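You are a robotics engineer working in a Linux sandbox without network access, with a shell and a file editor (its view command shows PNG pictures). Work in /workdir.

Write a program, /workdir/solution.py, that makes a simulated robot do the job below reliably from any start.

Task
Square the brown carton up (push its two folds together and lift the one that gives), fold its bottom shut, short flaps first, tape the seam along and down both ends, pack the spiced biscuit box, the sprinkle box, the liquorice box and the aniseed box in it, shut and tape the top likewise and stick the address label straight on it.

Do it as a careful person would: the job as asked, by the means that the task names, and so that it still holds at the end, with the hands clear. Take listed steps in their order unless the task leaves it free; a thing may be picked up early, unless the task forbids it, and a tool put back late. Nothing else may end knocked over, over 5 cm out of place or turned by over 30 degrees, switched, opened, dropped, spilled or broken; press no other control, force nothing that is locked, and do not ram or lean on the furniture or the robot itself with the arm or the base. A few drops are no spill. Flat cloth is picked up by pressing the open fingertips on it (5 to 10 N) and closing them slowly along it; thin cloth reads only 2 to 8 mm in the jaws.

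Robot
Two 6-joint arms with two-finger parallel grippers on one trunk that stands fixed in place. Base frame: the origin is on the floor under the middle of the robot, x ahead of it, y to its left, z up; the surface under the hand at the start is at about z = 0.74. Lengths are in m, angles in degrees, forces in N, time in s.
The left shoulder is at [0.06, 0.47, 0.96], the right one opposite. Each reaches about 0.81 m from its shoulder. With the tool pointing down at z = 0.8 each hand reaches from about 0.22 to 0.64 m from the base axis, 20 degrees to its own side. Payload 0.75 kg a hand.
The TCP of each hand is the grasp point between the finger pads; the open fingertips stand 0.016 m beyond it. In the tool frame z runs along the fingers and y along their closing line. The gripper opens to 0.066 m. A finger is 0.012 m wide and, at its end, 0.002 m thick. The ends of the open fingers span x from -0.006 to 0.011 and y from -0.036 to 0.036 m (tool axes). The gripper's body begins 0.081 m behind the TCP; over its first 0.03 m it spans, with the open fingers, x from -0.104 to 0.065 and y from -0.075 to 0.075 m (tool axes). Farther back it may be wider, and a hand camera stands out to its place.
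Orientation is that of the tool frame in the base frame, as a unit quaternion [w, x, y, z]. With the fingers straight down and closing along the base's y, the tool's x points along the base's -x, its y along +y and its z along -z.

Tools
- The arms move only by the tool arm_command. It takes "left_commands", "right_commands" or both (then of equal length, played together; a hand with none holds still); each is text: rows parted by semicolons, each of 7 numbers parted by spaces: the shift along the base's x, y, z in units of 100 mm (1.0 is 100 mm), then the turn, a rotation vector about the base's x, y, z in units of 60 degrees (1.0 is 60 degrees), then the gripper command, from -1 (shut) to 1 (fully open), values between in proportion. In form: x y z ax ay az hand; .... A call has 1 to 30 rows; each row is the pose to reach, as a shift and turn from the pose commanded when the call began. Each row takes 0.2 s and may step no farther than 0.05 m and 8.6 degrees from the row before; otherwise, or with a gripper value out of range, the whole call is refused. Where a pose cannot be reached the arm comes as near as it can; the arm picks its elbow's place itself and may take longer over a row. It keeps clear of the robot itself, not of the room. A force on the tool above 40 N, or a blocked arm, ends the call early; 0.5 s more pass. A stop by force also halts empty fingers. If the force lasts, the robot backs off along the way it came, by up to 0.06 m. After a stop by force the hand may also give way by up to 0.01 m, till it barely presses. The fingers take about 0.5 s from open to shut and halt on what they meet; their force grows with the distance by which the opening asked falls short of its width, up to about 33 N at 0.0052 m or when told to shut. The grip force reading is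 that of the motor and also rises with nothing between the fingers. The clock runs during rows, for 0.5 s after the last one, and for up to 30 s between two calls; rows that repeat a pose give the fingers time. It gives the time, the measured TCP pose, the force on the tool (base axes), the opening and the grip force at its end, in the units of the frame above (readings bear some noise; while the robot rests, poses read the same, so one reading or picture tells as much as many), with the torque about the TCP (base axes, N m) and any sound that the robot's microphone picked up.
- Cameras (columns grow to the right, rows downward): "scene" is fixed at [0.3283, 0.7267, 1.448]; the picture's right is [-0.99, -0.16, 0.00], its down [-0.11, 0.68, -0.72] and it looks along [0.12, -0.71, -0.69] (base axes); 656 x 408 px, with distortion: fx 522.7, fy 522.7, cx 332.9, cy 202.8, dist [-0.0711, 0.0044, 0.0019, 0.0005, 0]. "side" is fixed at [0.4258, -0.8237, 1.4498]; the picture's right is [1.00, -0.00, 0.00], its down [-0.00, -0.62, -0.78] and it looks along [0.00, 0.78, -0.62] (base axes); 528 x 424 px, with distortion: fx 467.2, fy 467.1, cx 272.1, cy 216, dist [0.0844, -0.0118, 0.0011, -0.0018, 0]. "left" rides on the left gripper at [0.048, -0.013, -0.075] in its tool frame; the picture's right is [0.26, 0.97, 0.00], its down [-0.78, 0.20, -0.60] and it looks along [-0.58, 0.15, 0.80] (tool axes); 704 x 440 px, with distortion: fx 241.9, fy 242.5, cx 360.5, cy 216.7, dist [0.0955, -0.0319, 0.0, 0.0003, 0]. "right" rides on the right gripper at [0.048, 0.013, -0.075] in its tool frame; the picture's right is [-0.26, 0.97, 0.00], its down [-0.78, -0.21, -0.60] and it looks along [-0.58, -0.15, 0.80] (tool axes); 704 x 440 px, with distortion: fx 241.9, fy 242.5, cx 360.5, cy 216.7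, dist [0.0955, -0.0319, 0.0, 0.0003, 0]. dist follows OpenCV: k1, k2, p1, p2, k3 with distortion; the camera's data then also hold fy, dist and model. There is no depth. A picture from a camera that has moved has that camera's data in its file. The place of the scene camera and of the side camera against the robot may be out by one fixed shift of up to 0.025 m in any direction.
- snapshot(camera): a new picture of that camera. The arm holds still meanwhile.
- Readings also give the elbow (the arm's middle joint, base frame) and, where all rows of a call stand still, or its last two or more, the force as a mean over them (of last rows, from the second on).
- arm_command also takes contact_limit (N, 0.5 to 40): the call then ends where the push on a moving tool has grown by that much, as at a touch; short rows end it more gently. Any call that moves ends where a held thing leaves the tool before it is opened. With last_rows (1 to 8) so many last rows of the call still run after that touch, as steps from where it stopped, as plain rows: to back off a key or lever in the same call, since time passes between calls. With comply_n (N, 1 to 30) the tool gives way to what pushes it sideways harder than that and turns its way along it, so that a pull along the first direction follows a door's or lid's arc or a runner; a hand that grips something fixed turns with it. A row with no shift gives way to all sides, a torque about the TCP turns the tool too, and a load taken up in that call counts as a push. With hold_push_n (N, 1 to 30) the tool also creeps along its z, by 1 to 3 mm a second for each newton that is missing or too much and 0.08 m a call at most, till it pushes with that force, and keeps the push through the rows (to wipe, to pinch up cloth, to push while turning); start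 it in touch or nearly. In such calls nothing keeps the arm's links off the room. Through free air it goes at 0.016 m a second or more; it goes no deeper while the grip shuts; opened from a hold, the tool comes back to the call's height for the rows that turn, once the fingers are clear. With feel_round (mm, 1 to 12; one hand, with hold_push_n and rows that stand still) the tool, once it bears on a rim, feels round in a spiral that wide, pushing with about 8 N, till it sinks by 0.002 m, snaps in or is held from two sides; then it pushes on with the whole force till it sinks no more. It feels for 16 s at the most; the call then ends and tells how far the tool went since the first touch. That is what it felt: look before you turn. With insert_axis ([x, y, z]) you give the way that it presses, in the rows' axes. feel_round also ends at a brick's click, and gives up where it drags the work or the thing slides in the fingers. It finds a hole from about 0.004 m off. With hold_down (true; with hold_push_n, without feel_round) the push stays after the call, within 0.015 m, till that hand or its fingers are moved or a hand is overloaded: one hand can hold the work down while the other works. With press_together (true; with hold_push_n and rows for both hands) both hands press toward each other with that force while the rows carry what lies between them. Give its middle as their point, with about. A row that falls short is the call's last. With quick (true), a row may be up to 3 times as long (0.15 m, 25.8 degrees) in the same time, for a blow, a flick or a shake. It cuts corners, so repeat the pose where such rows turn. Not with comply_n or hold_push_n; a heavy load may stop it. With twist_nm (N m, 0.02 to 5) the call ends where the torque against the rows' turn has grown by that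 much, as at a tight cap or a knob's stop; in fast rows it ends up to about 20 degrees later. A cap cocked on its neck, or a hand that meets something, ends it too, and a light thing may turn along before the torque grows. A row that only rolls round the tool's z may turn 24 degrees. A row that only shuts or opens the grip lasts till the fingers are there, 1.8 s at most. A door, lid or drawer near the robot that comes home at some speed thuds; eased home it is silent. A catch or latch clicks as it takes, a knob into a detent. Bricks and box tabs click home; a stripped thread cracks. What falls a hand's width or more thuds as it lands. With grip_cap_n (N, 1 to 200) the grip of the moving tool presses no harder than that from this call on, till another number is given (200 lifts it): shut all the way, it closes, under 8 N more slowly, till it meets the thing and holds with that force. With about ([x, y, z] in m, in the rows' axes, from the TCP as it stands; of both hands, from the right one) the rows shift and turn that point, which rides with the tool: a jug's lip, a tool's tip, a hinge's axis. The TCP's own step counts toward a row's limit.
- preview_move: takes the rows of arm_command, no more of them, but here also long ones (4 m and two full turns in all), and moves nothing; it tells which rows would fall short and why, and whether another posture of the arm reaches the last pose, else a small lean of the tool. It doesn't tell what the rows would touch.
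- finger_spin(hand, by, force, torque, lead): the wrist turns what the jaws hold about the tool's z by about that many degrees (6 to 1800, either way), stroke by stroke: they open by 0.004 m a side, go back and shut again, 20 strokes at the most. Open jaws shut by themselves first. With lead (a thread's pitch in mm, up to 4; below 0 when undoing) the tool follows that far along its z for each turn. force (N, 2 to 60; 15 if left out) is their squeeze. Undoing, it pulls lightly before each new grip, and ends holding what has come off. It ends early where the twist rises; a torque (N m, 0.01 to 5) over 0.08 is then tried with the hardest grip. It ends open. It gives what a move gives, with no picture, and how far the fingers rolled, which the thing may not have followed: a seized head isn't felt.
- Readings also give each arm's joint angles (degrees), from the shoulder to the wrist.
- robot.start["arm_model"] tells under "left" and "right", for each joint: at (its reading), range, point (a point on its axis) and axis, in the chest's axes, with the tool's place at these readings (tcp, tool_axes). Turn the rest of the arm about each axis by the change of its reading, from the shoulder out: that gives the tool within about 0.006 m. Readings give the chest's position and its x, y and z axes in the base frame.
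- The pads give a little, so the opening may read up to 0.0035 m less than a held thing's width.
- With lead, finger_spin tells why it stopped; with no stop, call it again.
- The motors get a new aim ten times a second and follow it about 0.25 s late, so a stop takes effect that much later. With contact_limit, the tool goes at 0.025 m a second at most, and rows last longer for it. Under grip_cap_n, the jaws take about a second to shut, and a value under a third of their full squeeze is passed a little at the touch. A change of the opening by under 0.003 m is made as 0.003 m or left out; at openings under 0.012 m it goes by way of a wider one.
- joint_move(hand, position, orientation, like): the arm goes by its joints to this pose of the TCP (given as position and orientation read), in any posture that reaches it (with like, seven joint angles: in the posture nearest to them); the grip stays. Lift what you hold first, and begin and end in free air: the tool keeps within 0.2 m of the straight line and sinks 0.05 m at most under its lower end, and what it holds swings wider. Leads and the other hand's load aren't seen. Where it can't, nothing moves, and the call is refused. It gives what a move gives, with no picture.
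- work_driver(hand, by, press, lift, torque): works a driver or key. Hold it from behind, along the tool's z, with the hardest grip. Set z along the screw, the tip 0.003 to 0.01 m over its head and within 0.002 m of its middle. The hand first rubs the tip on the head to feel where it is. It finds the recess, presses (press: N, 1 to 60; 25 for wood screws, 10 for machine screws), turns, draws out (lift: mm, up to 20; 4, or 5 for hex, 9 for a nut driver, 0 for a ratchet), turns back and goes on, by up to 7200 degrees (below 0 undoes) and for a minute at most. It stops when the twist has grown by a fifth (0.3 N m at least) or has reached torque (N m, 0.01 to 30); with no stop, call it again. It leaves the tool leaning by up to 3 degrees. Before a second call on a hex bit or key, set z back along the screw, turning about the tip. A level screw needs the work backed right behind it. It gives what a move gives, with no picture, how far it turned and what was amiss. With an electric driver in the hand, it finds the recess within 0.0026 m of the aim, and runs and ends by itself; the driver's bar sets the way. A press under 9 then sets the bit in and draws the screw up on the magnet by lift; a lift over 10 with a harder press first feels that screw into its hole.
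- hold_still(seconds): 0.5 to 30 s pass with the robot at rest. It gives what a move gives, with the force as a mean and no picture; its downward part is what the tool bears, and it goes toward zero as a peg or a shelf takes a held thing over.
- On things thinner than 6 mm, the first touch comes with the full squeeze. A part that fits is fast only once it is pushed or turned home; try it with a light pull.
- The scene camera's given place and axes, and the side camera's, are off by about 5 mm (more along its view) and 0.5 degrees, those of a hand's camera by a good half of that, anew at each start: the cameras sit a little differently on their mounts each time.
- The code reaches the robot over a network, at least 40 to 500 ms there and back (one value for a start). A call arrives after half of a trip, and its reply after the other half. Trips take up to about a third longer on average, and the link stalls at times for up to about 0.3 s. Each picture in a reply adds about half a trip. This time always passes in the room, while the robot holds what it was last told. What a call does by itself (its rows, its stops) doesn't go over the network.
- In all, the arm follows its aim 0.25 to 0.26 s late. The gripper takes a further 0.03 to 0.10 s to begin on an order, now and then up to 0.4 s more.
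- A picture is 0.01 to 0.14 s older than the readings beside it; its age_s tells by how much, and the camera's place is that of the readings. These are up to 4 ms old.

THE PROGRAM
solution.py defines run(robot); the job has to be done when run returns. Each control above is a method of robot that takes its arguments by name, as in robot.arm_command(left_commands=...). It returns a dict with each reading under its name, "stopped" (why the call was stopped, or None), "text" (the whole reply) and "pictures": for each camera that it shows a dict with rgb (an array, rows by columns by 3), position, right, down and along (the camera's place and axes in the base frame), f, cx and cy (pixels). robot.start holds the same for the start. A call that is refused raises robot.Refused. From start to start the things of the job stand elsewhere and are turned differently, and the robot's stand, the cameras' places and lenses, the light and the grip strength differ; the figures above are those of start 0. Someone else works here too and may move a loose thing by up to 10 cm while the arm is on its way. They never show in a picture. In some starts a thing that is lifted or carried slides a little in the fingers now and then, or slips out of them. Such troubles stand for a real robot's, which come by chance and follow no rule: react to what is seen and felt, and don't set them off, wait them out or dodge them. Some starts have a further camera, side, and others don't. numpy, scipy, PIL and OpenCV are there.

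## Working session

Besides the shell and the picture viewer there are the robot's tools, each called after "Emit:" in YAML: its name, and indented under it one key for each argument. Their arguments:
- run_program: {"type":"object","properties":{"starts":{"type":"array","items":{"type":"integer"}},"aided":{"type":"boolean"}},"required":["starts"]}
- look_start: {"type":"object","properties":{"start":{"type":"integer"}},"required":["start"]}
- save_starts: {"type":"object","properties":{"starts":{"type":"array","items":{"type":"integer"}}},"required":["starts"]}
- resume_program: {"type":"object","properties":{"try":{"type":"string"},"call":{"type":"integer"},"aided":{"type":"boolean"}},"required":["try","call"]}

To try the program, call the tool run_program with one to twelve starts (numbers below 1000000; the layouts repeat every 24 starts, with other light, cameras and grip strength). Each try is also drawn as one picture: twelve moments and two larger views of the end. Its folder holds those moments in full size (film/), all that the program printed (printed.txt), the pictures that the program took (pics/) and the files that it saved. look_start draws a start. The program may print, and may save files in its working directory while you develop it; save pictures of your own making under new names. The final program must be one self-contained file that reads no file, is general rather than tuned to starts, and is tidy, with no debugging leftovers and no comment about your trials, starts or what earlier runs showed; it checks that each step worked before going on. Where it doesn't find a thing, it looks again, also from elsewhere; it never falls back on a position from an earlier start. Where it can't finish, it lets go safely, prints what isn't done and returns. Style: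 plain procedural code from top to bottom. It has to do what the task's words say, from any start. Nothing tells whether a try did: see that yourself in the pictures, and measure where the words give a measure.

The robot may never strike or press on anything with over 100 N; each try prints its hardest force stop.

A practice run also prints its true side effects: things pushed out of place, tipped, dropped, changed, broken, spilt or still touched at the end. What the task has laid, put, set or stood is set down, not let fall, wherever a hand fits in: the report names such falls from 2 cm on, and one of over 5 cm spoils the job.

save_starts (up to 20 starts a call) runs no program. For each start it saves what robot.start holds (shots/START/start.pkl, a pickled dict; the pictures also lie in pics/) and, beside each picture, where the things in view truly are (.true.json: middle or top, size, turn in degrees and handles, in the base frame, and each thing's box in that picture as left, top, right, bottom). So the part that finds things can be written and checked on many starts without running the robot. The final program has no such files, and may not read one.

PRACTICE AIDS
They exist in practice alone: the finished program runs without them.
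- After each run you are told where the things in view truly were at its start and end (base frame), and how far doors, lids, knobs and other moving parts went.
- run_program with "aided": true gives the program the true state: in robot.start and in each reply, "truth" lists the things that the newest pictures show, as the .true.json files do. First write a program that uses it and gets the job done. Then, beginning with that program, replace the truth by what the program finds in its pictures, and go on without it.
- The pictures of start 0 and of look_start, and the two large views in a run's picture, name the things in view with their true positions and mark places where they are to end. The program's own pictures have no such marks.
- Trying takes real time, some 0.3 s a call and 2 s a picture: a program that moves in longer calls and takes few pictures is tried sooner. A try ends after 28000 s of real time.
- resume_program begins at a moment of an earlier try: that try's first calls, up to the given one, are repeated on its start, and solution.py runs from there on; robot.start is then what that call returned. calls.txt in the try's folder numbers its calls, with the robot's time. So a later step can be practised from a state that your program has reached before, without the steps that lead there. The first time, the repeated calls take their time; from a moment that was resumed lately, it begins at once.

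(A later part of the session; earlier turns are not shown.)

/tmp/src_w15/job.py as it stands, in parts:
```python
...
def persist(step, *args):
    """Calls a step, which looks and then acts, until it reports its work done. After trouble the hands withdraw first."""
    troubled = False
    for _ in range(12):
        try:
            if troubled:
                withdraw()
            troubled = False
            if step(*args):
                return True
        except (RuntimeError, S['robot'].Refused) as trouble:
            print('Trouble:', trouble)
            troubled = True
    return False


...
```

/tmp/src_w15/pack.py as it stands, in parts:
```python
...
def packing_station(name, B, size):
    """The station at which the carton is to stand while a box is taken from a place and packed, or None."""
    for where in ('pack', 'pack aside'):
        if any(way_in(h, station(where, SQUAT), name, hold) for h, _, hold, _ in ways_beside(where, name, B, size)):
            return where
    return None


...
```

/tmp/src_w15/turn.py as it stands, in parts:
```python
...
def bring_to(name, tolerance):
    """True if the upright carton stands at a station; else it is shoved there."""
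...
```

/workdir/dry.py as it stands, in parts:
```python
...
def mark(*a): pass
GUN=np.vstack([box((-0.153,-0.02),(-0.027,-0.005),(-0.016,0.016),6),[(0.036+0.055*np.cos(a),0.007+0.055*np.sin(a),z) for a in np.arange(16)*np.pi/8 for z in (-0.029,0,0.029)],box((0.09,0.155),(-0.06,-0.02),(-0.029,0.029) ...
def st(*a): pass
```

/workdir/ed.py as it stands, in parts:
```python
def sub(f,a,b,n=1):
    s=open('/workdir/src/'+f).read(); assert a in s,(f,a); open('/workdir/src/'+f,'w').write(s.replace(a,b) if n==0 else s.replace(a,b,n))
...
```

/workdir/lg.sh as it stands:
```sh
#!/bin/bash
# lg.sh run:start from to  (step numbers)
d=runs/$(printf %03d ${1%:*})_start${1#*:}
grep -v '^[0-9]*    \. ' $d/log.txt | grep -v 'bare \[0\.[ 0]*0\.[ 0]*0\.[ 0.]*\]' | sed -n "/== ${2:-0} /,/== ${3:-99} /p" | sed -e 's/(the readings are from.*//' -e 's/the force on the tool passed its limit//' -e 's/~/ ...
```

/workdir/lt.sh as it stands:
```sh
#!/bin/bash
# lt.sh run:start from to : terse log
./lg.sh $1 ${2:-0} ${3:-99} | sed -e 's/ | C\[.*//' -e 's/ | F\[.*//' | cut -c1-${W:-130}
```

View /workdir/v/a.png

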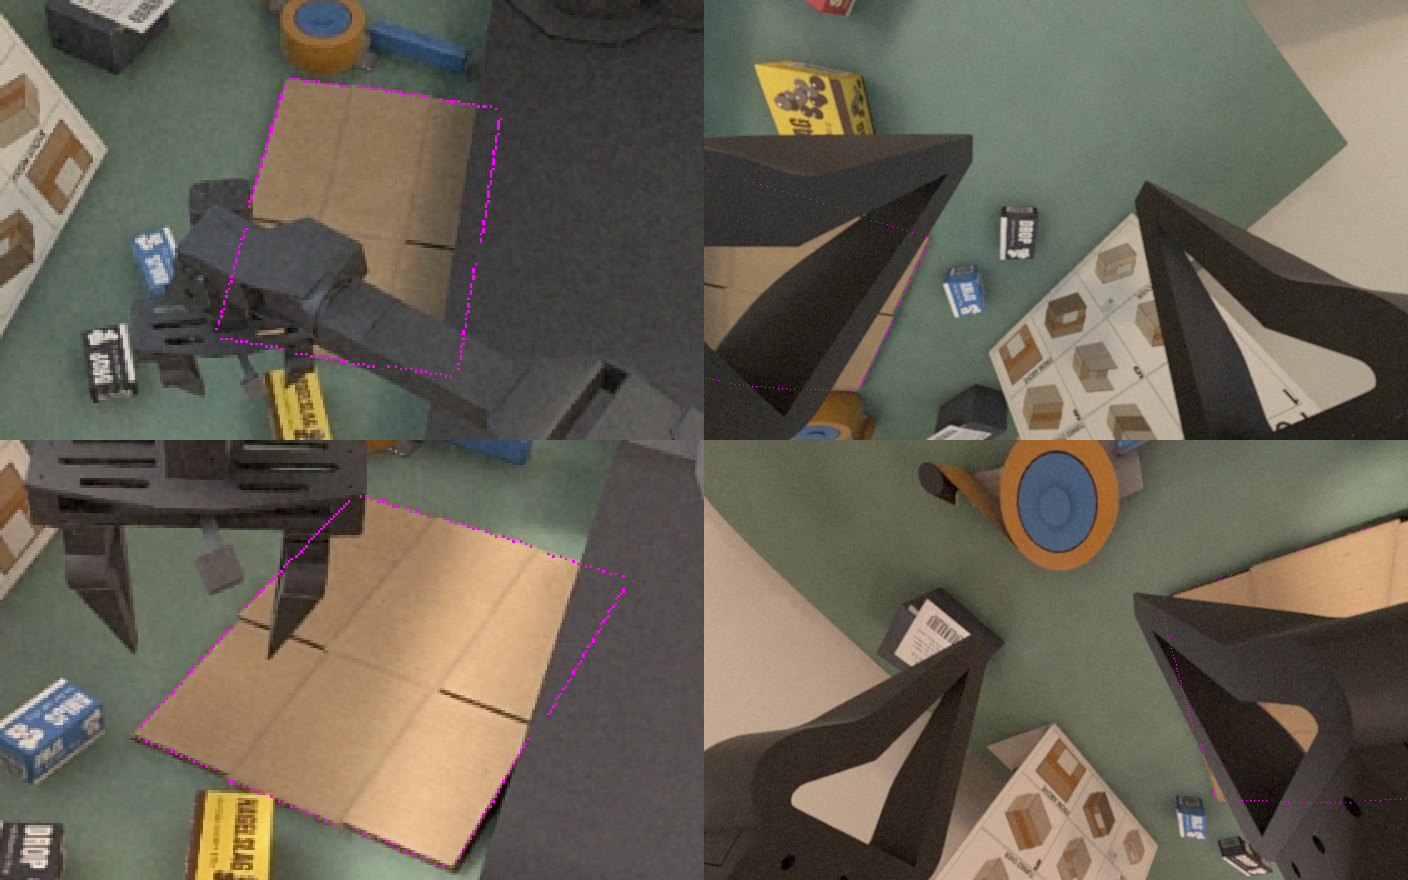

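```bash
cd /workdir && cat src/pack.py
```

```text
BOXES = {'spiced biscuit box': np.array([0.14, 0.055, 0.04]), 'sprinkle box': np.array([0.11, 0.055, 0.04]),
         'liquorice box': np.array([0.075, 0.05, 0.03]), 'aniseed box': np.array([0.08, 0.045, 0.032])}
SLOTS = dict(zip(BOXES, (0.023, -0.02, 0.024, -0.022)))
PARKING = {'left': ((0.26, 0.6), (0.26, 0.58), (0.42, 0.33)), 'right': ((0.38, 0.56), (-0.3, -0.15), (0.44, -0.2)),
           'beyond': ((0.58, 0.7), (-0.2, 0.0), (0.62, -0.08))}
GENTLE = 11
DECK = (pose([-0.35, 0, 0]), (1.02, 2.0, 0.86))


def lattice(xs, ys, zs, n=4):
    return np.array(list(itertools.product(*[np.linspace(*r, n) for r in (xs, ys, zs)])))


@functools.cache
def hand_points(gap):
    """Points on a hand's fingers, rail, cameras and wrist, in the tool frame."""
    fingers = [(x, s * (gap / 2 + y), 0.016 - d) for d in np.linspace(0, 0.085, 8) for s in (1, -1)
               for x in (-0.003 - 0.4 * min(d, 0.05), 0.008 + 0.27 * d) for y in (0, 0.002 + 0.4 * min(d, 0.06))]
    return np.vstack([fingers, lattice((-0.025, 0.025), (-0.075, 0.075), (-0.095, -0.075), 5),
                      lattice((0.03, 0.063), (-0.025, 0.025), (-0.1, -0.072), 3),
                      lattice((-0.12, -0.05), (-0.022, 0.022), (-0.14, -0.095), 3),
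                      lattice((-0.033, 0.033), (-0.033, 0.033), (-0.22, -0.1), 4)])


def distance_to(solid, points):
    """How far points lie outside a cuboid, given by the pose of its base's middle and its size."""
    B, size = solid
    return (np.abs(at(inv(B), points) - [0, 0, size[2] / 2]) - np.array(size) / 2).max(-1)


def deck_room(h, T):
    """How far an open hand is from the robot's deck, as the motors reckon it."""
    return min([distance_to(DECK, at(fk(h, q - S['offset'][h][:6]), hand_points(OPEN))).min() for q in postures(h, T)[:1]] or [0])


def can_follow(h, poses, least=6):
    return (max(np.linalg.norm(T[:3, 3] - T[:3, 2] * HAND - SHOULDER[h]) for T in poses) < 0.595
            and any(leeway(h, q, poses) > least for q in postures(h, poses[0])))


def box_holds(size):
    """Ways to hold a box across its width, the plainest first: the hand in the box's frame, and a roll allowed at the grasp."""
    holds = []
    for lean, roll, along in itertools.product(range(0, 51, 5), (0, -10, 10), (0, size[0] / 2 - 0.018)):
        M = ry(np.radians(lean)) @ frame(-UP, x=[1, 0, 0])
        tip = np.array([along - 0.008 * np.tan(np.radians(lean)), 0, max(size[2] - 0.022, 0.011)])
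        holds.append((lean / 5 + abs(roll) / 2 + 5 * (along > 0), pose(tip - M @ [0.003, 0, 0.016], M), roll))
    return [hold[1:] for hold in sorted(holds, key=lambda hold: hold[0])]


def on_box(B, size, hold, roll):
    middle = [0, 0, size[2] / 2]
    return B @ pose(middle, rx(np.radians(roll))) @ inv(pose(middle)) @ hold


def arm_points(h, T):
    """Points on an open hand and on the forearm behind it."""
    forearm = [np.linspace(*fk(h, q, True)[1:], 8) + 0.04 * d for q in postures(h, T)[:1] for d in np.vstack([np.eye(3), -np.eye(3)])]
    return np.vstack([at(T, hand_points(OPEN)), *forearm])


def obstacles():
    """The cuboids round the carton, the label feeder and the board that stands behind them, once they are known."""
    if 'stations' not in S:
        return []
    board = pose([S['label'][0, 3] + 0.28, 0.05, TABLE]), (0.4, 0.6, 0.35)
    return [carton_solid(*S['maybe'][0]), feeder(), board]


def ways_to_pick(B, size, others, carton):
    """Each hand, box pose and hold with which a box can be taken from among other things."""
    far = max(B[0, 3] + 0.07, 0.65)
    for hold, roll in box_holds(size):
        for h, F in itertools.product(HANDS, (B, B @ pose([0, 0, 0], rz(np.pi)))):
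            T = on_box(F, size, hold, roll)
            points, way = at(T, hand_points(OPEN)), [backed(T, 0.09), backed(T, 0.045), T, shifted(T, 0.02 * UP)]
            if (points[:, 0].max() < far and all(distance_to(o, points).min() > 0.004 for o in others) and deck_room(h, T) > 0.004
                    and can_follow(h, way) and min(distance_to(carton, arm_points(h, A)).min() for A in way) > 0.012):
                yield h, F, hold, roll


def slot_level(name):
    """The height of what lies under a box in the carton: the boxes go in two layers of two."""
    k = list(BOXES).index(name)
    return S['boxes'][list(BOXES)[k - 2]][1][2] if k > 1 else 0.0


def way_in(h, E, name, hold):
    """A hand's poses that bring a box down between the flaps to its slot, or None if there is no room."""
    size, edge, level = S['boxes'][name][1], SLOTS[name], slot_level(name)
    side, M = np.sign(edge), rz(np.radians(-90 * MIRROR[h]))
    for y in (0.04, 0.03, 0.02, 0.01):
        fits = []
        for tilt in range(19, 32, 2):
            roll = ry(np.radians(-tilt * side))
            T = pose(np.array([edge, y, level + CARD - RIM]) + roll @ [side * size[1] / 2, 0, 0], roll @ M) @ hold
            inside = at(T, hand_points(size[1] + 0.008))
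            room = [SHORT / 2, LONG / 2] - np.abs(inside[inside[:, 2] < RIM + FLAP + 0.005, :2]).max(0)
            fits.append((min(room[0], 0.008) if room[1] > 0.008 else 0, -tilt, T))
        room, _, T = max(fits)
        way = [pose([0, y, RIM + FLAP + z], M) @ hold for z in (0.015, -0.02)]
        way = [E @ A for A in way + [shifted(T, z * UP) for z in (0.115 - level, 0.02, 0.001)]]
        if room > 0.004 and y - size[0] / 2 > -0.032 and can_follow(h, way):
            return way
    return None


def carton_solid(level, p):
    F = level_pose(*p[:3])
    own = at(inv(F), carton_shape(level)(p).reshape(-1, 3))
    return F @ pose([*(own.max(0) + own.min(0))[:2] / 2, 0]), (*np.ptp(own[:, :2], axis=0), own[:, 2].max())


def other_things(name):
    """The cuboids round the tape gun, the label feeder and the other boxes that are still to be packed."""
    gun = shifted(S['tape gun'], (TABLE - GUN_LEVEL) * UP), (0.31, 0.13, 0.058)
    return [gun, feeder()] + [box for other, box in S['boxes'].items() if other != name and other not in S['packed']]


def look_for_box(name):
    last = S['boxes'][name][0]
    S['boxes'][name] = search(name, lambda views: max(find_box(views, name, last), find_box(views, name), key=lambda fit: fit[2]), last[:3, 3])


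def take_box(name, plan_for):
    """Picks a box up gently, in the plainest way for which there is a plan. Gives hand, hold and plan, or None."""
    B, size = S['boxes'][name]
    for h, F, hold, roll in ways_to_pick(B, size, other_things(name), carton_solid(*S['maybe'][0])):
        plan = plan_for(h, hold)
        if plan is not None:
            break
    else:
        return None
    T = on_box(F, size, hold, roll)
    travel({h: backed(T, 0.09)}, headroom() + 0.03, {h: [T]}, **{h + '_grip': OPEN})
    seen, lying, quality = find_box(look_round(), name, B)
    seen = min(seen, seen @ pose([0, 0, 0], rz(np.pi)), key=lambda A: apart(A, F))
    dprint('box %s %s %.2f %.0f' % (name, h, quality, apart(seen, F) * 1000))
    if quality < 0.6 or apart(seen, F) > 0.03 or lying[1] != size[1]:
        look_for_box(name)
        raise RuntimeError('the %s is not where it was' % name)
    T = on_box(seen, size, hold, roll)
    go({h: backed(T, 0.045)}, step=0.02, rest=1)
    settle({h: backed(T, 0.045)})
    go({h: T}, step=0.01, rest=1, contact_limit=20)
    go({h + '_grip': SHUT, 'rows': 3}, grip_cap_n=GENTLE, rest=3)
    dprint('gripped %.1f %.1f' % (opening(h) * 1000, S['read'][h + '_finger_force']))
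    check_grip(h, size[1])
    S['carried'][h] = {'width': size[1], 'points': at(inv(hold), footprint(pose([0, 0, 0]), size)),
                       'put back': lambda: put_down(h, T @ inv(hold), size, hold)}
    go({h: raised(h, T, T[2, 3] + 0.07)}, step=0.012)
    check_grip(h, size[1])
    return h, hold, plan


def let_go_of_box(h, size):
    check_grip(h, size[1])
    del S['carried'][h]
    go({h + '_grip': min(size[1] + 0.011, OPEN), 'rows': 3}, {h: backed(S['aim'][h], 0.03)}, step=0.008, grip_cap_n=200)


def put_in(h, way, size):
    travel({h: way[0]}, way[0][2, 3], {h: way})
    settle({h: way[0]}, 0.002)
    check_carton()
    check_grip(h, size[1])
    go(*[{h: T} for T in way[1:-1]], step=0.015, rest=1)
    dprint('low')
    go({h: way[-1]}, step=0.007, rest=1)
    dprint('down')
    let_go_of_box(h, size)
    go({h: shifted(way[2], 0.01 * UP)}, {h: way[1]}, {h: way[0]}, step=0.02)


def put_down(h, B, size, hold):
    T = B @ hold
    travel({h: shifted(T, 0.06 * UP)}, min(S['aim'][h][2, 3], headroom() + 0.08), {h: [T]})
    go({h: shifted(T, 0.02 * UP), 'step': 0.02}, {h: T}, step=0.007, rest=1)
    let_go_of_box(h, size)
    go({h: backed(T, 0.06)})


def draw_nearer(B, size):
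    """Hooks the shut fingers over the far side of a box that lies too far off, and draws its nearer end round toward the shoulder."""
    h = min(HANDS, key=lambda h: np.linalg.norm(B[:3, 3] - SHOULDER[h]))
    out = unit((B[:3, 3] - SHOULDER[h]) * [1, 1, 0])
    signs = np.where(out @ B[:3, :2] > 0, 1, -1)
    edge = at(B, [-signs[0] * (size[0] / 2 - 0.014), signs[1] * size[1] / 2, size[2]])
    pull, turn = -unit(signs[1] * B[:3, 1] + 0.6 * out), 0.2 * signs[0] * signs[1]
    for lean in np.radians(range(15, 46, 5)):
        M = frame(np.tan(lean) * rz(-turn) @ out - UP, x=-UP)
        start = pose(edge - 0.012 * pull - M @ [0.013, 0, -0.004], M)
        if can_follow(h, [start]):
            break
    start = within_reach(h, start, 0.585)
    way = [pose(edge + 0.05 * s * pull, rz(2 * s * turn)) @ shifted(start, -edge) for s in np.linspace(0, 1, 6)]
    way = [within_reach(h, T, 0.585) for T in way]
    travel({h: shifted(start, 0.03 * UP)}, 0.98, {h: way}, **{h + '_grip': SHUT})
    settle({h: shifted(start, 0.03 * UP)})
    go({h: start}, step=0.006, rest=1)
    dprint('hook %.0f %s' % (np.degrees(lean), mm((tool(h) - start)[:3, 3])))
    go(*[{h: T} for T in way], step=0.006, rest=1)
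    dprint('hooked %s' % mm((tool(h) - way[-1])[:3, 3]))
    go({h: within_reach(h, shifted(way[-1], 0.06 * UP - 0.01 * pull))}, step=0.015)


def footprint(B, size):
    return at(B, lattice(*(size[:2, None] * [-0.5, 0.5]), (0.005, 0.005), 6)[::6])


def in_the_way(B, size):
    """Whether a box lies where the carton and the hands are going to be."""
    points, (level, p) = footprint(B, size), S['maybe'][0]
    moves = np.linspace(0, 1, 4) if level == TABLE and p[3] < 15 else [0]
    goal = np.array([*station('flat')[:2, 3], 0, *p[3:]])
    return (((points - S['shift'])[:, :2] < [0.545, 0.225]).all(1).any()
            or any(distance_to(carton_solid(level, p + s * (goal - p)), points).min() < 0.008 * (s > 0) for s in moves))


def ways_beside(where, name, B, size):
    """The first few ways to take a box while the open carton stands at a station."""
    return itertools.islice(ways_to_pick(B, size, other_things(name), (station(where), (2 * SIDE + 0.02, 2 * END + 0.02, 0.19))), 12)


def packing_station(name, B, size):
    """The station at which the carton is to stand while a box is taken from a place and packed, or None."""
    for where in ('pack', 'pack aside'):
        if any(way_in(h, station(where, SQUAT), name, hold) for h, _, hold, _ in ways_beside(where, name, B, size)):
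            return where
    return None


def parking_place(h, name, hold):
    """A free place where a hand can set a box down for later, or None. The right side is free only while packing."""
    (lying, size), solids = S['boxes'][name], other_things(name)
    zone = 'beyond' if h == 'right' and S['maybe'][0][0] != SQUAT else h
    if zone == 'beyond' and lying[1, 3] > -0.04:
        return None
    xs, ys, best = PARKING[zone]
    spots = sorted(itertools.product(np.arange(*xs, 0.02), np.arange(*ys, 0.02)), key=lambda p: np.linalg.norm(np.subtract(p, best)))
    for gap, (x, y), turn in itertools.product((0.04, 0.022), spots, (0, 30, -30, 60, -60, 90)):
        B = level_pose(x, y, 180 + turn + np.degrees(np.arctan2(y - SHOULDER[h][1], x - SHOULDER[h][0])))
        T, points = B @ hold, footprint(B, size)
        if (x >= clear_of_shoulder(h, B[:3, 3]) - 0.02 and all(distance_to(o, points).min() > gap for o in solids)
                and on_table(footprint(B, size + 0.02)) and (zone == 'right' or not in_the_way(B, size))
                and all(distance_to(o, at(T, hand_points(OPEN))).min() > 0.006 for o in [carton_solid(*S['maybe'][0]), *solids])
                and deck_room(h, T) > 0.006 and can_follow(h, [shifted(T, 0.05 * UP), T])
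                and (zone == 'beyond' or packing_station(name, B, size) == 'pack')):
            return B
    return None


def set_aside(name):
    """Moves a box to a free place, or else draws it nearer so that it can be taken."""
    B, size = S['boxes'][name]
    taken = take_box(name, lambda h, hold: parking_place(h, name, hold))
    if taken:
        h, hold, place = taken
        put_down(h, place, size, hold)
        S['boxes'][name] = place, size
    else:
        draw_nearer(B, size)
        look_for_box(name)
        dprint('now %s %.0f' % (mm(S['boxes'][name][0][:2, 3]), yaw_of(S['boxes'][name][0])))


def make_room(name):
    """Sees that a box is out of the way and can be taken later. One that is left to the right hand is seen to while packing."""
    B, size = S['boxes'][name]
    if not in_the_way(B, size) and (B[1, 3] < 0 or packing_station(name, B, size)
                                    or any(h == 'right' for h, *_ in ways_beside('pack aside', name, B, size))):
        return True
    set_aside(name)
    return False


def colour_inside(view, E, name):
    """The area inside the carton that shows a box's colour, as a share of the box's top."""
    level = slot_level(name) + S['boxes'][name][1][2] - RIM
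    uv = project(view, at(E, lattice((-0.075, 0.075), (-0.11, 0.11), (level, level), 30)[::30]))[None]
    red, yellow, bright = colours(view)
    field = BOX_COLOURS[name](view)
    if name == 'liquorice box':
        field = (yellow < 0.55 * np.median(sample(yellow, uv))) & (red < np.median(sample(red, uv))) & (bright < np.median(sample(bright, uv)))
    return sample(field * view['clear'], uv).mean() * 0.15 * 0.22 / np.prod(BOXES[name][:2])


def lies_in_carton(E, name, least):
    """Looks into the carton for a box, of whose top at least a share has to show."""
    travel({'left': sighting('left', at(E, [0, 0.03, 0.25]), at(E, [0, 0.03, -RIM]), 20)}, headroom() + 0.02, left_grip=OPEN)
    share = colour_inside(look('left'), E, name)
    dprint('inside %.2f' % share)
    if share > least:
        S['packed'].append(name)
    return share > least


def pack(name):
    E, (B, size) = watch()[0], S['boxes'][name]
    if S.pop('lifted', None) == name and lies_in_carton(E, name, 0.28):
        return True
    if not bring_to(packing_station(name, B, size) or ('pack' if B[1, 3] > 0.05 else 'pack aside'), 0.025):
        return False
    S['lifted'] = name
    taken = take_box(name, lambda h, hold: way_in(h, E, name, hold))
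    if not taken:
        set_aside(name)
        return False
    h, _, way = taken
    put_in(h, way, size)
    if h == 'right':
        travel({h: REST[h]}, headroom())
    return lies_in_carton(E, name, 0.12)
```

```bash
cd /workdir && cat src/turn.py; W=170 ./lt.sh 125:43 13 13 | head -50
```

```text
END, SIDE = LONG / 2 + CARD, SHORT / 2 + CARD


def on_corners(E, gap):
    """Both hands with open fingers astride two opposite upright edges of the carton E, leaning so that the wrists stay bent."""
    goals = {}
    for h, t, height in (('left', np.radians(58), 0.005), ('right', np.radians(64), 0.03)):
        out = -MIRROR[h] * unit([1, 1, 0])
        M = frame(-out * np.cos(t) - UP * np.sin(t), x=-UP)
        corner = -MIRROR[h] * np.array([SIDE, END, 0]) + height * UP
        goals[h] = E @ pose(corner + out * (gap - OPEN / 2) - M @ [-0.003, 0, 0.016], M)
    return goals


def shove(E, goal):
    """Slides the carton from E to a goal."""
    way = [on_corners(between(E, goal, s), -0.003) for s in np.linspace(0, 1, 7)]
    travel(on_corners(E, 0.05), E[2, 3] + 0.15, {h: [s[h] for s in way] for h in HANDS}, left_grip=OPEN, right_grip=OPEN)
    settle(on_corners(E, 0.05), 0.003)
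    check_carton()
    expect(goal, 0, *S['maybe'][0][1][4:].reshape(2, 4))
    go(on_corners(E, 0.015), dict(way[0], step=0.007), rest=1)
    dprint('caged')
    go(*way[1:], step=0.015, turn=6, rest=2)
    dprint('shoved')
    go(dict(on_corners(goal, 0.015), step=0.007), on_corners(goal, 0.05))


def pinching(F, tilt, gap):
    """Both hands with open fingertips end-on at the end walls of a carton, on the y axis of F."""
    goals, t = {}, np.radians(tilt)
    for h in HANDS:
        M = frame(-OUT[h] * np.cos(t) - UP * np.sin(t), x=-UP)
        goals[h] = F @ pose(OUT[h] * (END + gap) - M @ [0, 0, 0.016], M)
    return goals


def rolled(place, angle, lift=0.0):
    """The carton over a place on the table, rolled by an angle from standing on its bottom."""
    M = ry(np.radians(angle))
    corners = np.array([(x, 0, z) for x in (-SIDE, SIDE) for z in (-TOP, RIM + FLAP)]) @ M.T
    return place @ pose([-corners[:, 0].mean(), 0, lift - corners[:, 2].min()], M)


def quarter_roll(start, end, first, last, point, outcome):
    """Pinches the carton at a point of its end walls and rolls it from one angle and place to another."""
    way = []
    for s in np.linspace(0, 1, 13):
        angle = first + (last - first) * np.clip(1.2 * s - 0.1, 0, 1)
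        C = rolled(between(start, end, s), angle, np.interp(s, [0, 0.1, 0.85, 1], [0, 0.03, 0.03, -0.002]))
        way.append((C @ pose(point, ry(np.radians(-last))), np.interp(s, [0.5, 1], [0, 15])))
    stations = [pinching(*w, -0.018) for w in way]
    travel(pinching(*way[0], 0.03), 1.0, {h: [s[h] for s in stations] for h in HANDS}, left_grip=0.056, right_grip=0.056)
    settle(pinching(*way[0], 0.03), 0.003)
    check_carton()
    expect(*outcome)
    go(pinching(*way[0], 0.01), dict(stations[0], step=0.007), rest=1)
    dprint('pinched')
    go(*stations[1:], step=0.015, turn=6, rest=2)
    dprint('carried')
    go(dict(pinching(way[-1][0], 20, 0.008), step=0.007), pinching(way[-1][0], 25, 0.035))


def bring_to(name, tolerance):
    """True if the upright carton stands at a station; else it is shoved there."""
    E = watch()[0]
    if apart(E, station(name, E[2, 3])) < tolerance:
        return True
    shove(E, station(name, E[2, 3]))
    return False


def turn_over():
    """Rolls the carton from its top flaps on to its side, and from there on to its taped bottom."""
    E, goal = watch()[0], station('pack')
    start = shifted(E, (TABLE - E[2, 3]) * UP)
    if E[2, 3] == TALL and bring_to('turn', 0.025):
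        quarter_roll(start, goal, 180, 90, [-0.035, 0, -0.005], (goal @ pose([(TOP - RIM - FLAP) / 2, 0, 0]), 90, FOLDED, STRAIGHT))
    elif E[2, 3] == TABLE:
        quarter_roll(start @ pose([(RIM + FLAP - TOP) / 2, 0, 0]), goal, 90, 0, [-0.045, 0, 0.032], (station('pack', SQUAT), 0, STRAIGHT, FOLDED))
    return E[2, 3] == SQUAT
432 == 13 pack the aniseed box t=726
437 watch q0.87 squat [379 33] y1 a1 [3 1 -4 -1] ERR 1 2 y0.3
444 caged
445 MOVED since 444 spiced biscuit [0.414, 0.078, 0.767] [0.386, 0.128, 0.767] 91.0 99.0
445 MOVED since 444 sprinkle box [0.325, 0.077, 0.767] [0.299, 0.114, 0.767] -89.0 -81.0
445 MOVED since 444 liquorice box [0.417, 0.077, 0.802] [0.389, 0.127, 0.802] -89.0 -80.0
445 shoved
451 watch q0.89 squat [359 82] y9 a1 [-1 2 -2 0] ERR 1 1 y0.3
456 box aniseed box left 0.88 1
461 gripped 0.8 0.1
461 Trouble: the left hand does not hold what it should
472 watch q0.89 squat [359 82] y9 a1 [-1 2 -2 0] ERR 1 2 y0.3
474 inside 0.00
479 watch q0.89 squat [359 82] y9 a1 [0 2 -2 0] ERR 2 2 y0.2
484 box aniseed box left 0.89 115
489 search aniseed box 0.82
489 Trouble: the aniseed box is not where it was
500 watch q0.89 squat [359 82] y9 a1 [-1 2 -2 0] ERR 1 2 y0.3
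502 inside 0.00
507 watch q0.87 squat [359 82] y9 a1 [3 2 -2 0] ERR 1 2 y0.3
511 TEXT the left forearm leant on something, up to 16 N (array([43., 66., 40., -25., 32., 35.]), array([43., 68., 41., -26., 30., 36.]))
511 hook 45 9 -5 32
512 TEXT the left forearm leant on something, up to 16 N (array([36., 55., 66., 34., 17., -42.]), array([36., 56., 67., 35., 16., -43.]))
512 MOVED since 511 spiced biscuit [0.386, 0.128, 0.767] [0.38, 0.155, 0.767] 99.0 104.0
512 MOVED since 511 sprinkle box [0.298, 0.114, 0.767] [0.294, 0.133, 0.767] -80.0 -76.0
512 MOVED since 511 liquorice box [0.389, 0.128, 0.802] [0.383, 0.154, 0.802] -80.0 -76.0
512 hooked 5 -3 12
518 search aniseed box 0.82
518 now 631 38 11
523 watch q0.88 squat [358 106] y13 a1 [-1 2 0 0] ERR 2 2 y-0.2
525 inside 0.00
530 watch q0.85 squat [357 105] y14 a1 [3 2 -1 0] ERR 1 0 y0.2
537 caged
538 MOVED since 537 spiced biscuit [0.381, 0.157, 0.767] [0.387, 0.132, 0.768] 104.0 99.0
538 MOVED since 537 sprinkle box [0.295, 0.134, 0.767] [0.299, 0.119, 0.767] -75.0 -81.0
538 MOVED since 537 liquorice box [0.384, 0.156, 0.802] [0.39, 0.131, 0.803] -75.0 -81.0
538 shoved
544 watch q0.90 squat [360 87] y8 a1 [-2 2 -1 0] ERR 2 2 y-0.7
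548 TEXT the left forearm leant on something, up to 17 N (array([43., 67., 39., -26., 32., 35.]), array([43., 68., 41., -26., 30., 36.]))
548 hook 45 9 -7 33
549 TEXT the left forearm leant on something, up to 17 N (array([36., 55., 66., 36., 17., -44.]), array([36., 56., 67., 35., 16., -43.]))
549 MOVED since 548 spiced biscuit [0.386, 0.132, 0.767] [0.381, 0.158, 0.767] 99.0 103.0
549 MOVED since 548 sprinkle box [0.298, 0.118, 0.767] [0.294, 0.138, 0.767] -81.0 -77.0
549 MOVED since 548 liquorice box [0.389, 0.131, 0.802] [0.383, 0.157, 0.802] -81.0 -77.0
549 hooked 5 -2 12
555 search aniseed box 0.84
555 now 631 39 11
560 watch q0.86 squat [357 110] y13 a1 [3 2 -1 0] ERR 1 2 y0.1
562 inside 0.00
567 watch q0.83 squat [356 109] y13 a1 [3 1 -2 0] ERR -0 1 y0.5
```

```bash
cd /workdir && python3 - <<'E'
from ed import *
sub('pack.py',"""    if not bring_to(packing_station(name, B, size) or ('pack' if B[1, 3] > 0.05 else 'pack aside'), 0.025):""",
"""    clear_of_arm = 'pack aside' if B[1, 3] < 0 else 'fold' if B[1, 3] < 0.2 else 'pack'
    if not bring_to(packing_station(name, B, size) or clear_of_arm, 0.025):""")
sub('job.py','range(12)','range(16)')
E
./lg.sh 125:45 7 8 | cut -c1-170 | head -40; echo; ./lg.sh 125:46 7 7 | cut -c1-170 | head -30
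```

```text
144 == 7 fold the bottom shut t=226
153 grasp 2.5 | C[252 -105 876] y-73 t89 w79 L0 R-0 F-2 B-5 F[0 0 3][0 0 2]
154 first | C[254 -105 876] y-73 t90 w90 L0 R61 F-3 B-5 F[0 2 3][-3 -8 2]
155 R90 | C[255 -104 876] y-72 t90 w90 L0 R80 F-3 B-5 F[0 2 3][-5 -8 1]
156 Rmax | C[243 -110 876] y-78 t90 w86 L0 R142 F-2 B-5 F[1 -1 0][2 11 5]
158 Rrest | C[252 -107 876] y-72 t90 w87 L0 R81 F-1 B-6 F[1 -5 0][4 4 -1]
163 watch q0.83 tall [337 -85] y18 a-5 [-1 -6 0 85] ERR -4 1 y-0.7 | C[252 -107 876] y-72 t90 w87 L0 R81 F-1 B-6 F[-5 2 -3][-1 0 -3]
172 grasp 2.5 | C[251 -108 876] y-73 t90 w87 L0 R81 F-1 B-6 F[0 -1 2][3 1 0]
173 L | C[256 -108 876] y-75 t90 w87 L74 R79 F-3 B-8 F[-1 2 12][3 0 2]
174 L | C[254 -108 876] y-74 t90 w89 L95 R79 F-3 B-8 F[1 -1 5][4 1 0]
175 near | C[252 -106 876] y-72 t90 w88 L96 R85 F47 B-8 F[0 -1 5][-4 -2 3]
178 far | C[247 -116 876] y-69 t90 w89 L88 R87 F49 B39 F[6 6 20][-4 -5 1]
182 both | C[231 -125 876] y-64 t90 w89 L89 R88 F68 B52 F[7 1 8][-5 -6 24]
183 rest | C[224 -130 876] y-66 t90 w90 L86 R86 F33 B30 F[-2 2 -2][5 2 0]
188 watch q0.79 tall [305 -95] y24 a-2 [36 33 74 79] ERR -4 1 y-0.3 | C[224 -130 876] y-66 t90 w90 L86 R86 F33 B30 F[2 -1 -2][-5 1 -3]
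188 == 8 tape the bottom t=312

133 == 7 fold the bottom shut t=216
142 grasp 2.4 | C[260 -117 876] y-71 t90 w82 L-0 R-0 F1 B-4 F[2 -2 0][0 0 1]
143 first | C[260 -117 876] y-71 t90 w85 L-0 R60 F1 B-5 F[0 0 2][1 -7 4]
144 R90 | C[260 -117 876] y-71 t90 w90 L-0 R84 F1 B-5 F[0 1 1][-3 -6 3]
145 Rmax | C[247 -121 877] y-77 t90 w86 L-0 R146 F2 B-5 F[1 -4 0][0 11 4]
147 Rrest | C[257 -120 876] y-72 t90 w88 L-0 R88 F1 B-5 F[2 -6 0][4 4 -1]
152 watch q0.78 tall [333 -96] y19 a-2 [2 -6 5 85] ERR -4 2 y0.8 | C[257 -120 876] y-72 t90 w88 L-0 R88 F1 B-5 F[-5 2 -4][0 0 -2]
161 grasp 2.4 | C[257 -120 877] y-72 t90 w88 L-0 R82 F2 B-5 F[0 1 1][1 0 0]
162 L | C[263 -122 877] y-74 t90 w89 L86 R82 F-3 B-5 F[1 -3 7][4 1 1]
163 L | C[262 -122 877] y-74 t90 w89 L98 R82 F-3 B-5 F[1 -1 7][4 0 2]
164 near | C[262 -119 876] y-73 t90 w88 L98 R85 F47 B-5 F[0 -1 7][-4 -3 2]
167 far | C[251 -136 877] y-64 t90 w88 L89 R89 F51 B37 F[8 2 16][-2 -6 2]
171 both | C[231 -143 876] y-63 t90 w90 L87 R87 F28 B45 F[5 3 10][-1 -5 21]
172 rest | C[229 -145 876] y-64 t90 w90 L85 R85 F27 B28 F[-2 1 -2][4 2 0]
177 watch q0.84 tall [299 -108] y27 a0 [27 27 72 75] ERR -4 -0 y0.8 | C[229 -145 876] y-64 t90 w90 L85 R85 F27 B28 F[3 -2 0][-5 1 -2]
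183 caged | C[229 -145 876] y-64 t90 w90 L84 R85 F26 B27 F[-3 6 1][-2 -5 1]
184 shoved | C[273 -122 876] y-73 t90 w90 L84 R85 F26 B27 F[-6 6 -1][-2 -4 0]
190 watch q0.87 tall [349 -98] y17 a0 [27 25 72 76] ERR -4 1 y0.3 | C[273 -122 876] y-73 t90 w90 L84 R85 F26 B27 F[6 -4 3][-5 1 -3]
198 grasp 2.4 | C[273 -122 877] y-73 t90 w90 L84 R85 F26 B27 F[0 1 1][2 0 1]
199 L | C[277 -120 876] y-76 t90 w90 L85 R86 F27 B32 F[1 -1 4][0 -1 3]
200 L | C[275 -121 876] y-75 t90 w90 L101 R85 F27 B27 F[-1 2 4][0 0 2]
201 near | C[293 -116 901] y-75 t99 w90 L116 R85 F25 B29 F[-1 0 4][-4 -5 30]
204 far | C[270 -128 877] y-70 t90 w88 L89 R89 F49 B79 F[3 -2 7][-2 -2 0]
208 both | C[267 -127 876] y-69 t90 w88 L90 R90 F90 B82 F[3 -1 5][0 0 7]
209 rest | C[266 -132 876] y-68 t90 w88 L88 R88 F45 B48 F[-4 4 -1][5 2 0]
214 watch q0.86 tall [340 -103] y22 a-1 [48 45 77 84] ERR -4 -0 y0.4 | C[266 -132 876] y-68 t90 w88 L88 R88 F45 B48 F[6 -2 2][-4 1 -2]
214 == 8 tape the bottom t=377
220 caged | C[267 -132 876] y-68 t90 w88 L88 R88 F45 B48 F[-4 6 0][-4 -4 0]
221 shoved | C[331 -160 876] y-42 t90 w88 L88 R88 F45 B48 F[5 -4 -2][-4 -2 0]
227 watch q0.90 tall [382 -100] y48 a-2 [49 48 73 80] ERR -4 -2 y0.4 | C[330 -160 876] y-42 t90 w88 L88 R88 F45 B48 F[-5 2 -4][-4 1 -1]
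```

```bash
cd /workdir && cat src/tape.py
```

```text
ROLLER, ROLLER_RADIUS = np.array([0.143, -0.049, 0.0]), 0.012
ON_HANDLE = pose([-0.04, -0.016, -0.006], frame([0.616, 0, -0.788], x=[1, 0, 0]))
DROOPED, HANDLE = pose(ON_HANDLE[:3, 3], frame([0.77, 0, -0.64], x=[1, 0, 0])), 0.022
FROM_ABOVE = pose([-0.055, -0.016, -0.002], frame(-UP, x=[-1, 0, 0]))
GUN_ALOFT = level_pose(0.48, -0.42, 0, 1.04) @ ON_HANDLE
PAST_END, LEG, STEEP, LOW = END + ROLLER_RADIUS, 0.075, 100, 25


def gun_at(E, across, along, height, angle):
    """The right hand, with the gun's roller at this place over the top of the carton E and its handle raised by an angle."""
    a = np.radians(angle)
    M = frame([-1, 0, 0], x=[0, -np.cos(a), -np.sin(a)])
    return E @ pose([across, along, TOP + height] - M @ ROLLER, M) @ S['held']


def roller(E, T):
    return at(inv(E) @ T @ inv(S['held']), ROLLER) - TOP * UP


def roll(E, along, height, angle, step=0.006):
    """Shifts the roller's aim and steers it on to the seam. Gives where it has got to and the torque on the hand."""
    aim = roller(E, S['aim']['right']) + [-0.6 * roller(E, tool('right'))[0], along, height]
    go({'right': gun_at(E, *aim, angle)}, step=step, turn=4, rest=1)
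    st(aim)
    return (*roller(E, tool('right'))[1:], np.array(S['read']['right_ft_torque']) @ E[:3, 0])


def bear_on(E, way, angle, torque):
    """Moves the roller's aim in steps until the torque on the hand has passed a value."""
    for _ in range(10):
        along, height, now = roll(E, *way, angle)
        if now / torque > 1:
            return along, height
    raise RuntimeError('the tape gun does not bear on the carton')


def on_both_flaps(E, height):
    M = leaning('left', 40)
    return E @ pose([0, 0.05, TOP + height] - M @ [0.008, 0, 0.016], M)


def on_top(E, height):
    """The left hand's shut fingertips on the far half of the carton's top, out of the gun's way."""
    M = rz(np.radians(-65)) @ leaning('left', 50)
    return E @ pose([0.06, 0.02, TOP + height] - M @ [0.008, 0, 0.016], M)


def hold_flaps(E):
    settle({'left': on_both_flaps(E, 0.07)})
    go({'left': on_both_flaps(E, 0.025)}, step=0.012, rest=1)
    go({'left_grip': 0.04, 'rows': 2})
    press_down('left', on_both_flaps(E, -0.01), 15)


def start_tape(E):
    """Presses the tape on the right end and rolls upward till it is heard to come off the roll. Gives the torque in free air."""
    start = np.array([-PAST_END - 0.012, -LEG - 0.004])
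    for push in (0.7, 0.85, 1.0):
        go({'right': gun_at(E, 0, *start, STEEP)}, step=0.012, rest=1)
        for _ in range(2):
            free = roll(E, *(start - roller(E, tool('right'))[1:]), STEEP)[2]
        roll(E, 0.02, 0, STEEP)
        bear_on(E, (0.004, 0), STEEP, free - push)
        roll(E, 0, 0.05, STEEP)
        if 'rip' in str(S['read'].get('heard')):
            break
    return free


def lay_tape(E):
    """Rolls the tape up the right end, along the seam and down the left end, and cuts it."""
    free = start_tape(E)
    y, z, torque = roll(E, 0, -0.006 - roller(E, tool('right'))[2], STEEP)
    for _ in range(8):
        if torque < free - 0.2 or z < 0.012:
            y, z, torque = roll(E, -0.001, 0.007, STEEP)
    roll(E, 0.008, 0, STEEP)
    roll(E, 0, -0.008, STEEP)
    y, top = bear_on(E, (0.002, -0.004), STEEP, free + 0.33)
    y, z, _ = roll(E, -0.04 - y, 0, STEEP)
    aside = shifted(on_top(E, 0.05), E[:3, :3] @ [0.03, 0.03, 0])
    go({'left': tool('left')}, {'left': on_both_flaps(E, 0.05)}, step=0.015)
    travel({'left': aside}, aside[2, 3], {'left': [on_top(E, 0)]}, left_grip=SHUT)
    y, z, _ = roll(E, 0.02 - y, 0, STEEP)
    y, z, _ = roll(E, 0.08 - y, 0, STEEP)
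    roll(E, 0, 0.004, 60)
    roll(E, 0, 0.004, LOW)
    y, top = bear_on(E, (0.002, -0.004), LOW, free - 0.35)
    go({'left': on_top(E, 0.02)}, {'left': on_top(E, 0), 'step': 0.008}, rest=1)
    press_down('left', on_top(E, -0.01), 20)
    y, z, _ = roll(E, END - 0.015 - y, 0, LOW)
    top = before = z
    for _ in range(14):
        if z > top - 0.014:
            before, (y, z, _) = z, roll(E, 0.004, min(z - before, 0), LOW)
    roll(E, -0.01, 0, LOW)
    y, z = bear_on(E, (-0.005, 0), LOW, free + 0.65)
    y, z, _ = roll(E, 0, (-LEG - z) / 2, LOW)
    roll(E, 0, -LEG - z, LOW)
    roll(E, 0.004, 0.022, LOW + 5)
    for angle in (38, 45, 52):
        roll(E, 0, 0.001, angle)
    roll(E, 0.04, 0.005, angle)
    go({'right': within_reach('right', gun_at(E, 0, PAST_END + 0.05, 0.05, angle))}, step=0.02)
    go({'left': tool('left')}, {'left': aside}, step=0.015)


def gun_points():
    """Points on the outside of the gun's roll and head."""
    rim = [HUB + 0.056 * rz(a)[:, 0] + z * UP for a in np.linspace(0, 2 * np.pi, 24) for z in (-0.029, 0, 0.029)]
    return np.vstack([rim, lattice((0.09, 0.155), (-0.06, -0.02), (-0.029, 0.029))])


def feeder():
    return shifted(S['label'], (TABLE - LABEL_LEVEL) * UP) @ pose([0.012, 0, 0]), (0.15, 0.12, LABEL_LEVEL - TABLE)


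def before_grip(H, G):
    """The poses before a grip on the gun's handle: the hand comes down well behind the roll."""
    return [shifted(H, -0.012 * G[:3, 0] + rise * UP) for rise in (0.045, 0)]


def on_handle(G):
    """The right hand on the handle of the lying gun, turned a little if that suits the arm, and its ease there in degrees or millimetres."""
    def ease(H):
        low = before_grip(H, G)[::-1]
        return min(max([leeway('right', q, low) for q in postures('right', H)], default=-1), 1000 * deck_room('right', low[0]) - 2)

    holds = [pose(at(G, ON_HANDLE[:3, 3]), rz(np.radians(turn)) @ (G @ ON_HANDLE)[:3, :3]) for turn in (0, 4, -4, 8, -8, 12, -12)]
    eases = [ease(H) for H in holds]
    return holds[np.minimum(eases, 5).argmax()], max(eases)


def handy_place(G):
    """The nearest free place for the gun at which the arm can take it with ease."""
    for x, y in sorted(itertools.product(np.arange(-8, 13) / 100, np.arange(-6, 3) / 100), key=lambda p: np.hypot(p[0], 2 * p[1])):
        place = shifted(G, [x, y, 0])
        points = at(place, gun_points())
        if (all(distance_to(o, points).min() > 0.012 for o in (feeder(), carton_solid(*S['maybe'][0])))
                and on_table([at(place, HUB)]) and on_handle(place)[1] > 4):
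            return place
    raise RuntimeError('there is no place from which to take the tape gun')


def look_for_gun():
    """Finds the gun. If someone has moved it, it belongs where it lies now."""
    G = search('tape gun', lambda views: find_gun(views, S['tape gun']), S['tape gun'][:3, 3])[0]
    if np.linalg.norm((G - S['tape gun'])[:3, 3]) > 0.035:
        S['gun home'] = G
    S['tape gun'] = G


def grasp_gun(H):
    """Hovers over a pose on the gun's handle, looks again from there and grips it. Gives the pose of the grip."""
    hover, low = before_grip(H, S['tape gun'])
    travel({'right': hover}, 0.87, {'right': [low, H]}, right_grip=OPEN)
    G, quality = find_gun(look_round(), S['tape gun'])
    dprint('gun %.2f %.0f' % (quality, 1000 * apart(G, S['tape gun'])))
    if quality < 0.6 or apart(G, S['tape gun']) > 0.03:
        raise RuntimeError('the tape gun is not where it was')
    H, S['tape gun'] = G @ inv(S['tape gun']) @ H, G
    hover, low = before_grip(H, G)
    go({'right': hover, 'right_grip': 0.05, 'rows': 2}, {'right': low}, step=0.015)
    grasp('right', H, HANDLE)
    return H


def slide_gun(goal):
    """Grips the lying gun from above and slides it over the table."""
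    grasp_gun(S['tape gun'] @ FROM_ABOVE)
    go({'right': shifted(goal @ FROM_ABOVE, 0.002 * UP)}, step=0.01, turn=4, rest=1)
    S['tape gun'] = goal
    release('right', 0.06, 0.05)


def take_gun():
    """Takes the gun by its handle and lifts it. Where the arm would be cramped, it slides the gun away first."""
    look_for_gun()
    if on_handle(S['tape gun'])[1] < 1.5:
        slide_gun(handy_place(S['tape gun']))
    H = S['gun grip'] = grasp_gun(on_handle(S['tape gun'])[0])
    S['carried']['right'] = {'width': HANDLE, 'points': at(inv(DROOPED), gun_points()), 'put back': return_gun}
    go({'right': shifted(H, 0.045 * UP)}, step=0.01, rest=2)
    travel({'right': GUN_ALOFT}, 0.87)
    check_grip('right', HANDLE)


def return_gun():
    H = S['gun grip']
    if apart(S['aim']['right'], H) > 0.1:
        travel({'right': GUN_ALOFT}, max(headroom() + 0.14, 1.1))
    travel({'right': shifted(H, 0.045 * UP)}, 0.87, {'right': [H]})
    go({'right': shifted(H, 0.014 * UP)}, step=0.007)
    go({'right': H}, step=0.007, rest=2, may_stop=True, contact_limit=18)
    check_grip('right', HANDLE)
    go({'right_grip': 0.05, 'rows': 3}, {'right': shifted(H, 0.045 * UP)}, step=0.012)
    S['tape gun'] = H @ inv(ON_HANDLE)
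    del S['carried']['right']
    travel({'right': GUN_ALOFT}, 0.87)


def put_gun_home():
    look_for_gun()
    dprint('gun off %.0f' % (1000 * apart(S['tape gun'], S['gun home'])))
    if apart(S['tape gun'], S['gun home']) < 0.03:
        return True
    slide_gun(S['gun home'])
    return False


def tape_cover(E):
    """Looks at both ends of the carton. Gives the share of the seam under tape and how far the tape runs down each end."""
    middle = at(E, [0, 0, TOP - 0.02])
    travel({h: sighting(h, at(E, [0.17 if h == 'left' else -0.1, -0.3 * m, TOP + 0.17]), middle, 20) for h, m in MIRROR.items()}, headroom())
    views, along, down = [look(h) for h in HANDS], np.linspace(-0.11, 0.11, 23), np.arange(0.005, 0.046, 0.005)

    def taped(view, line):
        yellow = sample(colours(view)[1], project(view, at(E, np.array(line)[:, None] + np.outer([-0.012, 0.012, -0.055, 0.055], [1, 0, 0]))))
        return yellow[:, :2].min(1) - np.median(yellow[:, 2:]) > 0.15

    seam = np.max([taped(v, [(0, y, TOP) for y in along]) for v in views], 0).mean()
    return seam, [0.005 * taped(v, [(0, -MIRROR[v['camera']] * END, TOP - z) for z in down]).sum() for v in views]


def tape_seam(where):
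    E = watch()[0]
    if S.get('taped') == where:
        seam, legs = tape_cover(E)
        dprint('cover %.2f %s' % (seam, mm(legs)))
        if seam > 0.9 and min(legs) > 0.022:
            return True
    if not bring_to(where, 0.02):
        return False
    take_gun()
    travel({'left': on_both_flaps(E, 0.07), 'right': gun_at(E, 0, -PAST_END - 0.03, 0.02, 95)}, 1.04, left_grip=OPEN)
    held, quality = gun_in_hand(look('right'))
    dprint('held %.2f' % quality)
    S['held'] = held if quality > 0.6 else DROOPED
    check_carton()
    check_grip('right', HANDLE)
    hold_flaps(E)
    expect(E, 0, FOLDED, STRAIGHT if E[2, 3] == TALL else FOLDED)
    S['taped'] = where
    lay_tape(E)
    travel({'left': shifted(REST['left'], [0.1, 0.05, 0])}, headroom())
    check_grip('right', HANDLE)
    return_gun()
    return False
```

```bash
cd /workdir && for d in runs/12[2-5]_*; do grep -hE "^[0-9]+ +(near|far|both|rest) \|" $d/log.txt | awk -v d=$(basename $d) '{ if ($2=="near") {n=$4" "$5" "$6" "$7" "$9} else if ($2=="far") f=$4" "$5" "$7" "$9" "$12" "$13" "$14" "$15" "$16" "$17" "$18; else if ($2=="both") b=$12" "$13; else print d, $1, n, "=>", f, "|", b, "|", $12, $13}' ; done | sed 's/_start/:/' | cut -c1-150 | awk '{print}' > /tmp/far.txt; wc -l /tmp/far.txt; grep -E "87[0-9]\]" /tmp/far.txt | cut -c1-140 | head -50
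```

```text
41 /tmp/far.txt
124:25 182 C[262 -126 876] y-71 w88 => C[259 -131 y-70 w89 F48 B78 F[ 4 -1 6][-4 -3 | F90 B82 | F46 B48
124:27 203 C[260 -110 877] y-69 w88 => C[258 -115 y-68 w89 F48 B81 F[3 0 6][-4 -3 0] | F88 B85 | F44 B50
124:28 181 C[268 -111 876] y-77 w88 => C[258 -121 y-71 w88 F48 B17 F[ 6 15 33][-6 -7 | F90 B82 | F46 B47
124:29 194 C[267 -108 876] y-75 w88 => C[258 -114 y-71 w88 F49 B79 F[3 0 7][-2 -2 1] | F89 B84 | F44 B48
124:30 193 C[282 -108 876] y-77 w88 => C[260 -117 y-71 w89 F47 B84 F[2 1 7][-1 -2 1] | F87 B86 | F43 B50
124:32 179 C[272 -101 876] y-76 w88 => C[263 -111 y-70 w88 F49 B76 F[5 0 8][-5 -4 2] | F90 B81 | F45 B47
124:34 157 C[268 -90 877] y-75 w88 => C[256 -97 y-70 w89 F49 B80 F[3 1 6][-4 -2 2] | F89 B84 | F44 B49
124:35 230 C[278 -72 876] y-74 w88 => C[270 -80 y-70 w89 F48 B85 F[1 3 7][-3 -3 0] | F88 B87 | F44 B51
124:39 192 C[253 -125 876] y-67 w88 => C[250 -130 y-66 w89 F49 B79 F[3 0 6][-2 -2 3] | F90 B83 | F45 B48
124:41 199 C[290 -104 876] y-70 w88 => C[275 -116 y-66 w89 F45 B78 F[3 1 9][-1 -1 2] | F88 B83 | F44 B48
125:25 189 C[260 -137 876] y-70 w88 => C[257 -143 y-69 w89 F48 B79 F[ 3 -1 7][-4 -4 | F90 B83 | F45 B48
125:27 190 C[264 -114 876] y-73 w88 => C[257 -118 y-70 w89 F49 B82 F[ 2 -1 7][-3 -2 | F89 B85 | F44 B50
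125:31 224 C[327 -90 876] y-76 w88 => C[319 -99 y-71 w89 F48 B83 F[2 1 7][-5 -4 1] | F88 B86 | F44 B50
125:37 269 C[263 -116 876] y-74 w88 => C[256 -123 y-70 w89 F49 B79 F[ 5 -1 7][-3 -4 | F90 B83 | F45 B48
125:38 175 C[256 -111 876] y-70 w88 => C[253 -117 y-68 w89 F48 B81 F[2 0 8][-4 -3 0] | F89 B84 | F44 B49
125:39 152 C[270 -119 876] y-69 w88 => C[252 -130 y-68 w89 F48 B80 F[3 0 7][-3 -2 0] | F89 B83 | F45 B48
125:40 248 C[261 -40 876] y-73 w88 => C[257 -45 y-71 w89 F48 B84 F[2 1 7][-4 -3 0] | F88 B86 | F44 B50
125:43 188 C[236 -125 876] y-62 w88 => C[232 -124 y-62 w89 F48 B40 F[ 5 15 28][-6 -6 | F90 B86 | F45 B49
125:45 183 C[252 -106 876] y-72 w88 => C[247 -116 y-69 w89 F49 B39 F[ 6 6 20][-4 -5 | F68 B52 | F33 B30
125:46 172 C[262 -119 876] y-73 w88 => C[251 -136 y-64 w88 F51 B37 F[ 8 2 16][-2 -6 | F28 B45 | F27 B28
125:47 253 C[252 -111 876] y-71 w88 => C[249 -114 y-70 w89 F48 B80 F[2 1 7][-3 -2 2] | F89 B83 | F44 B48
```

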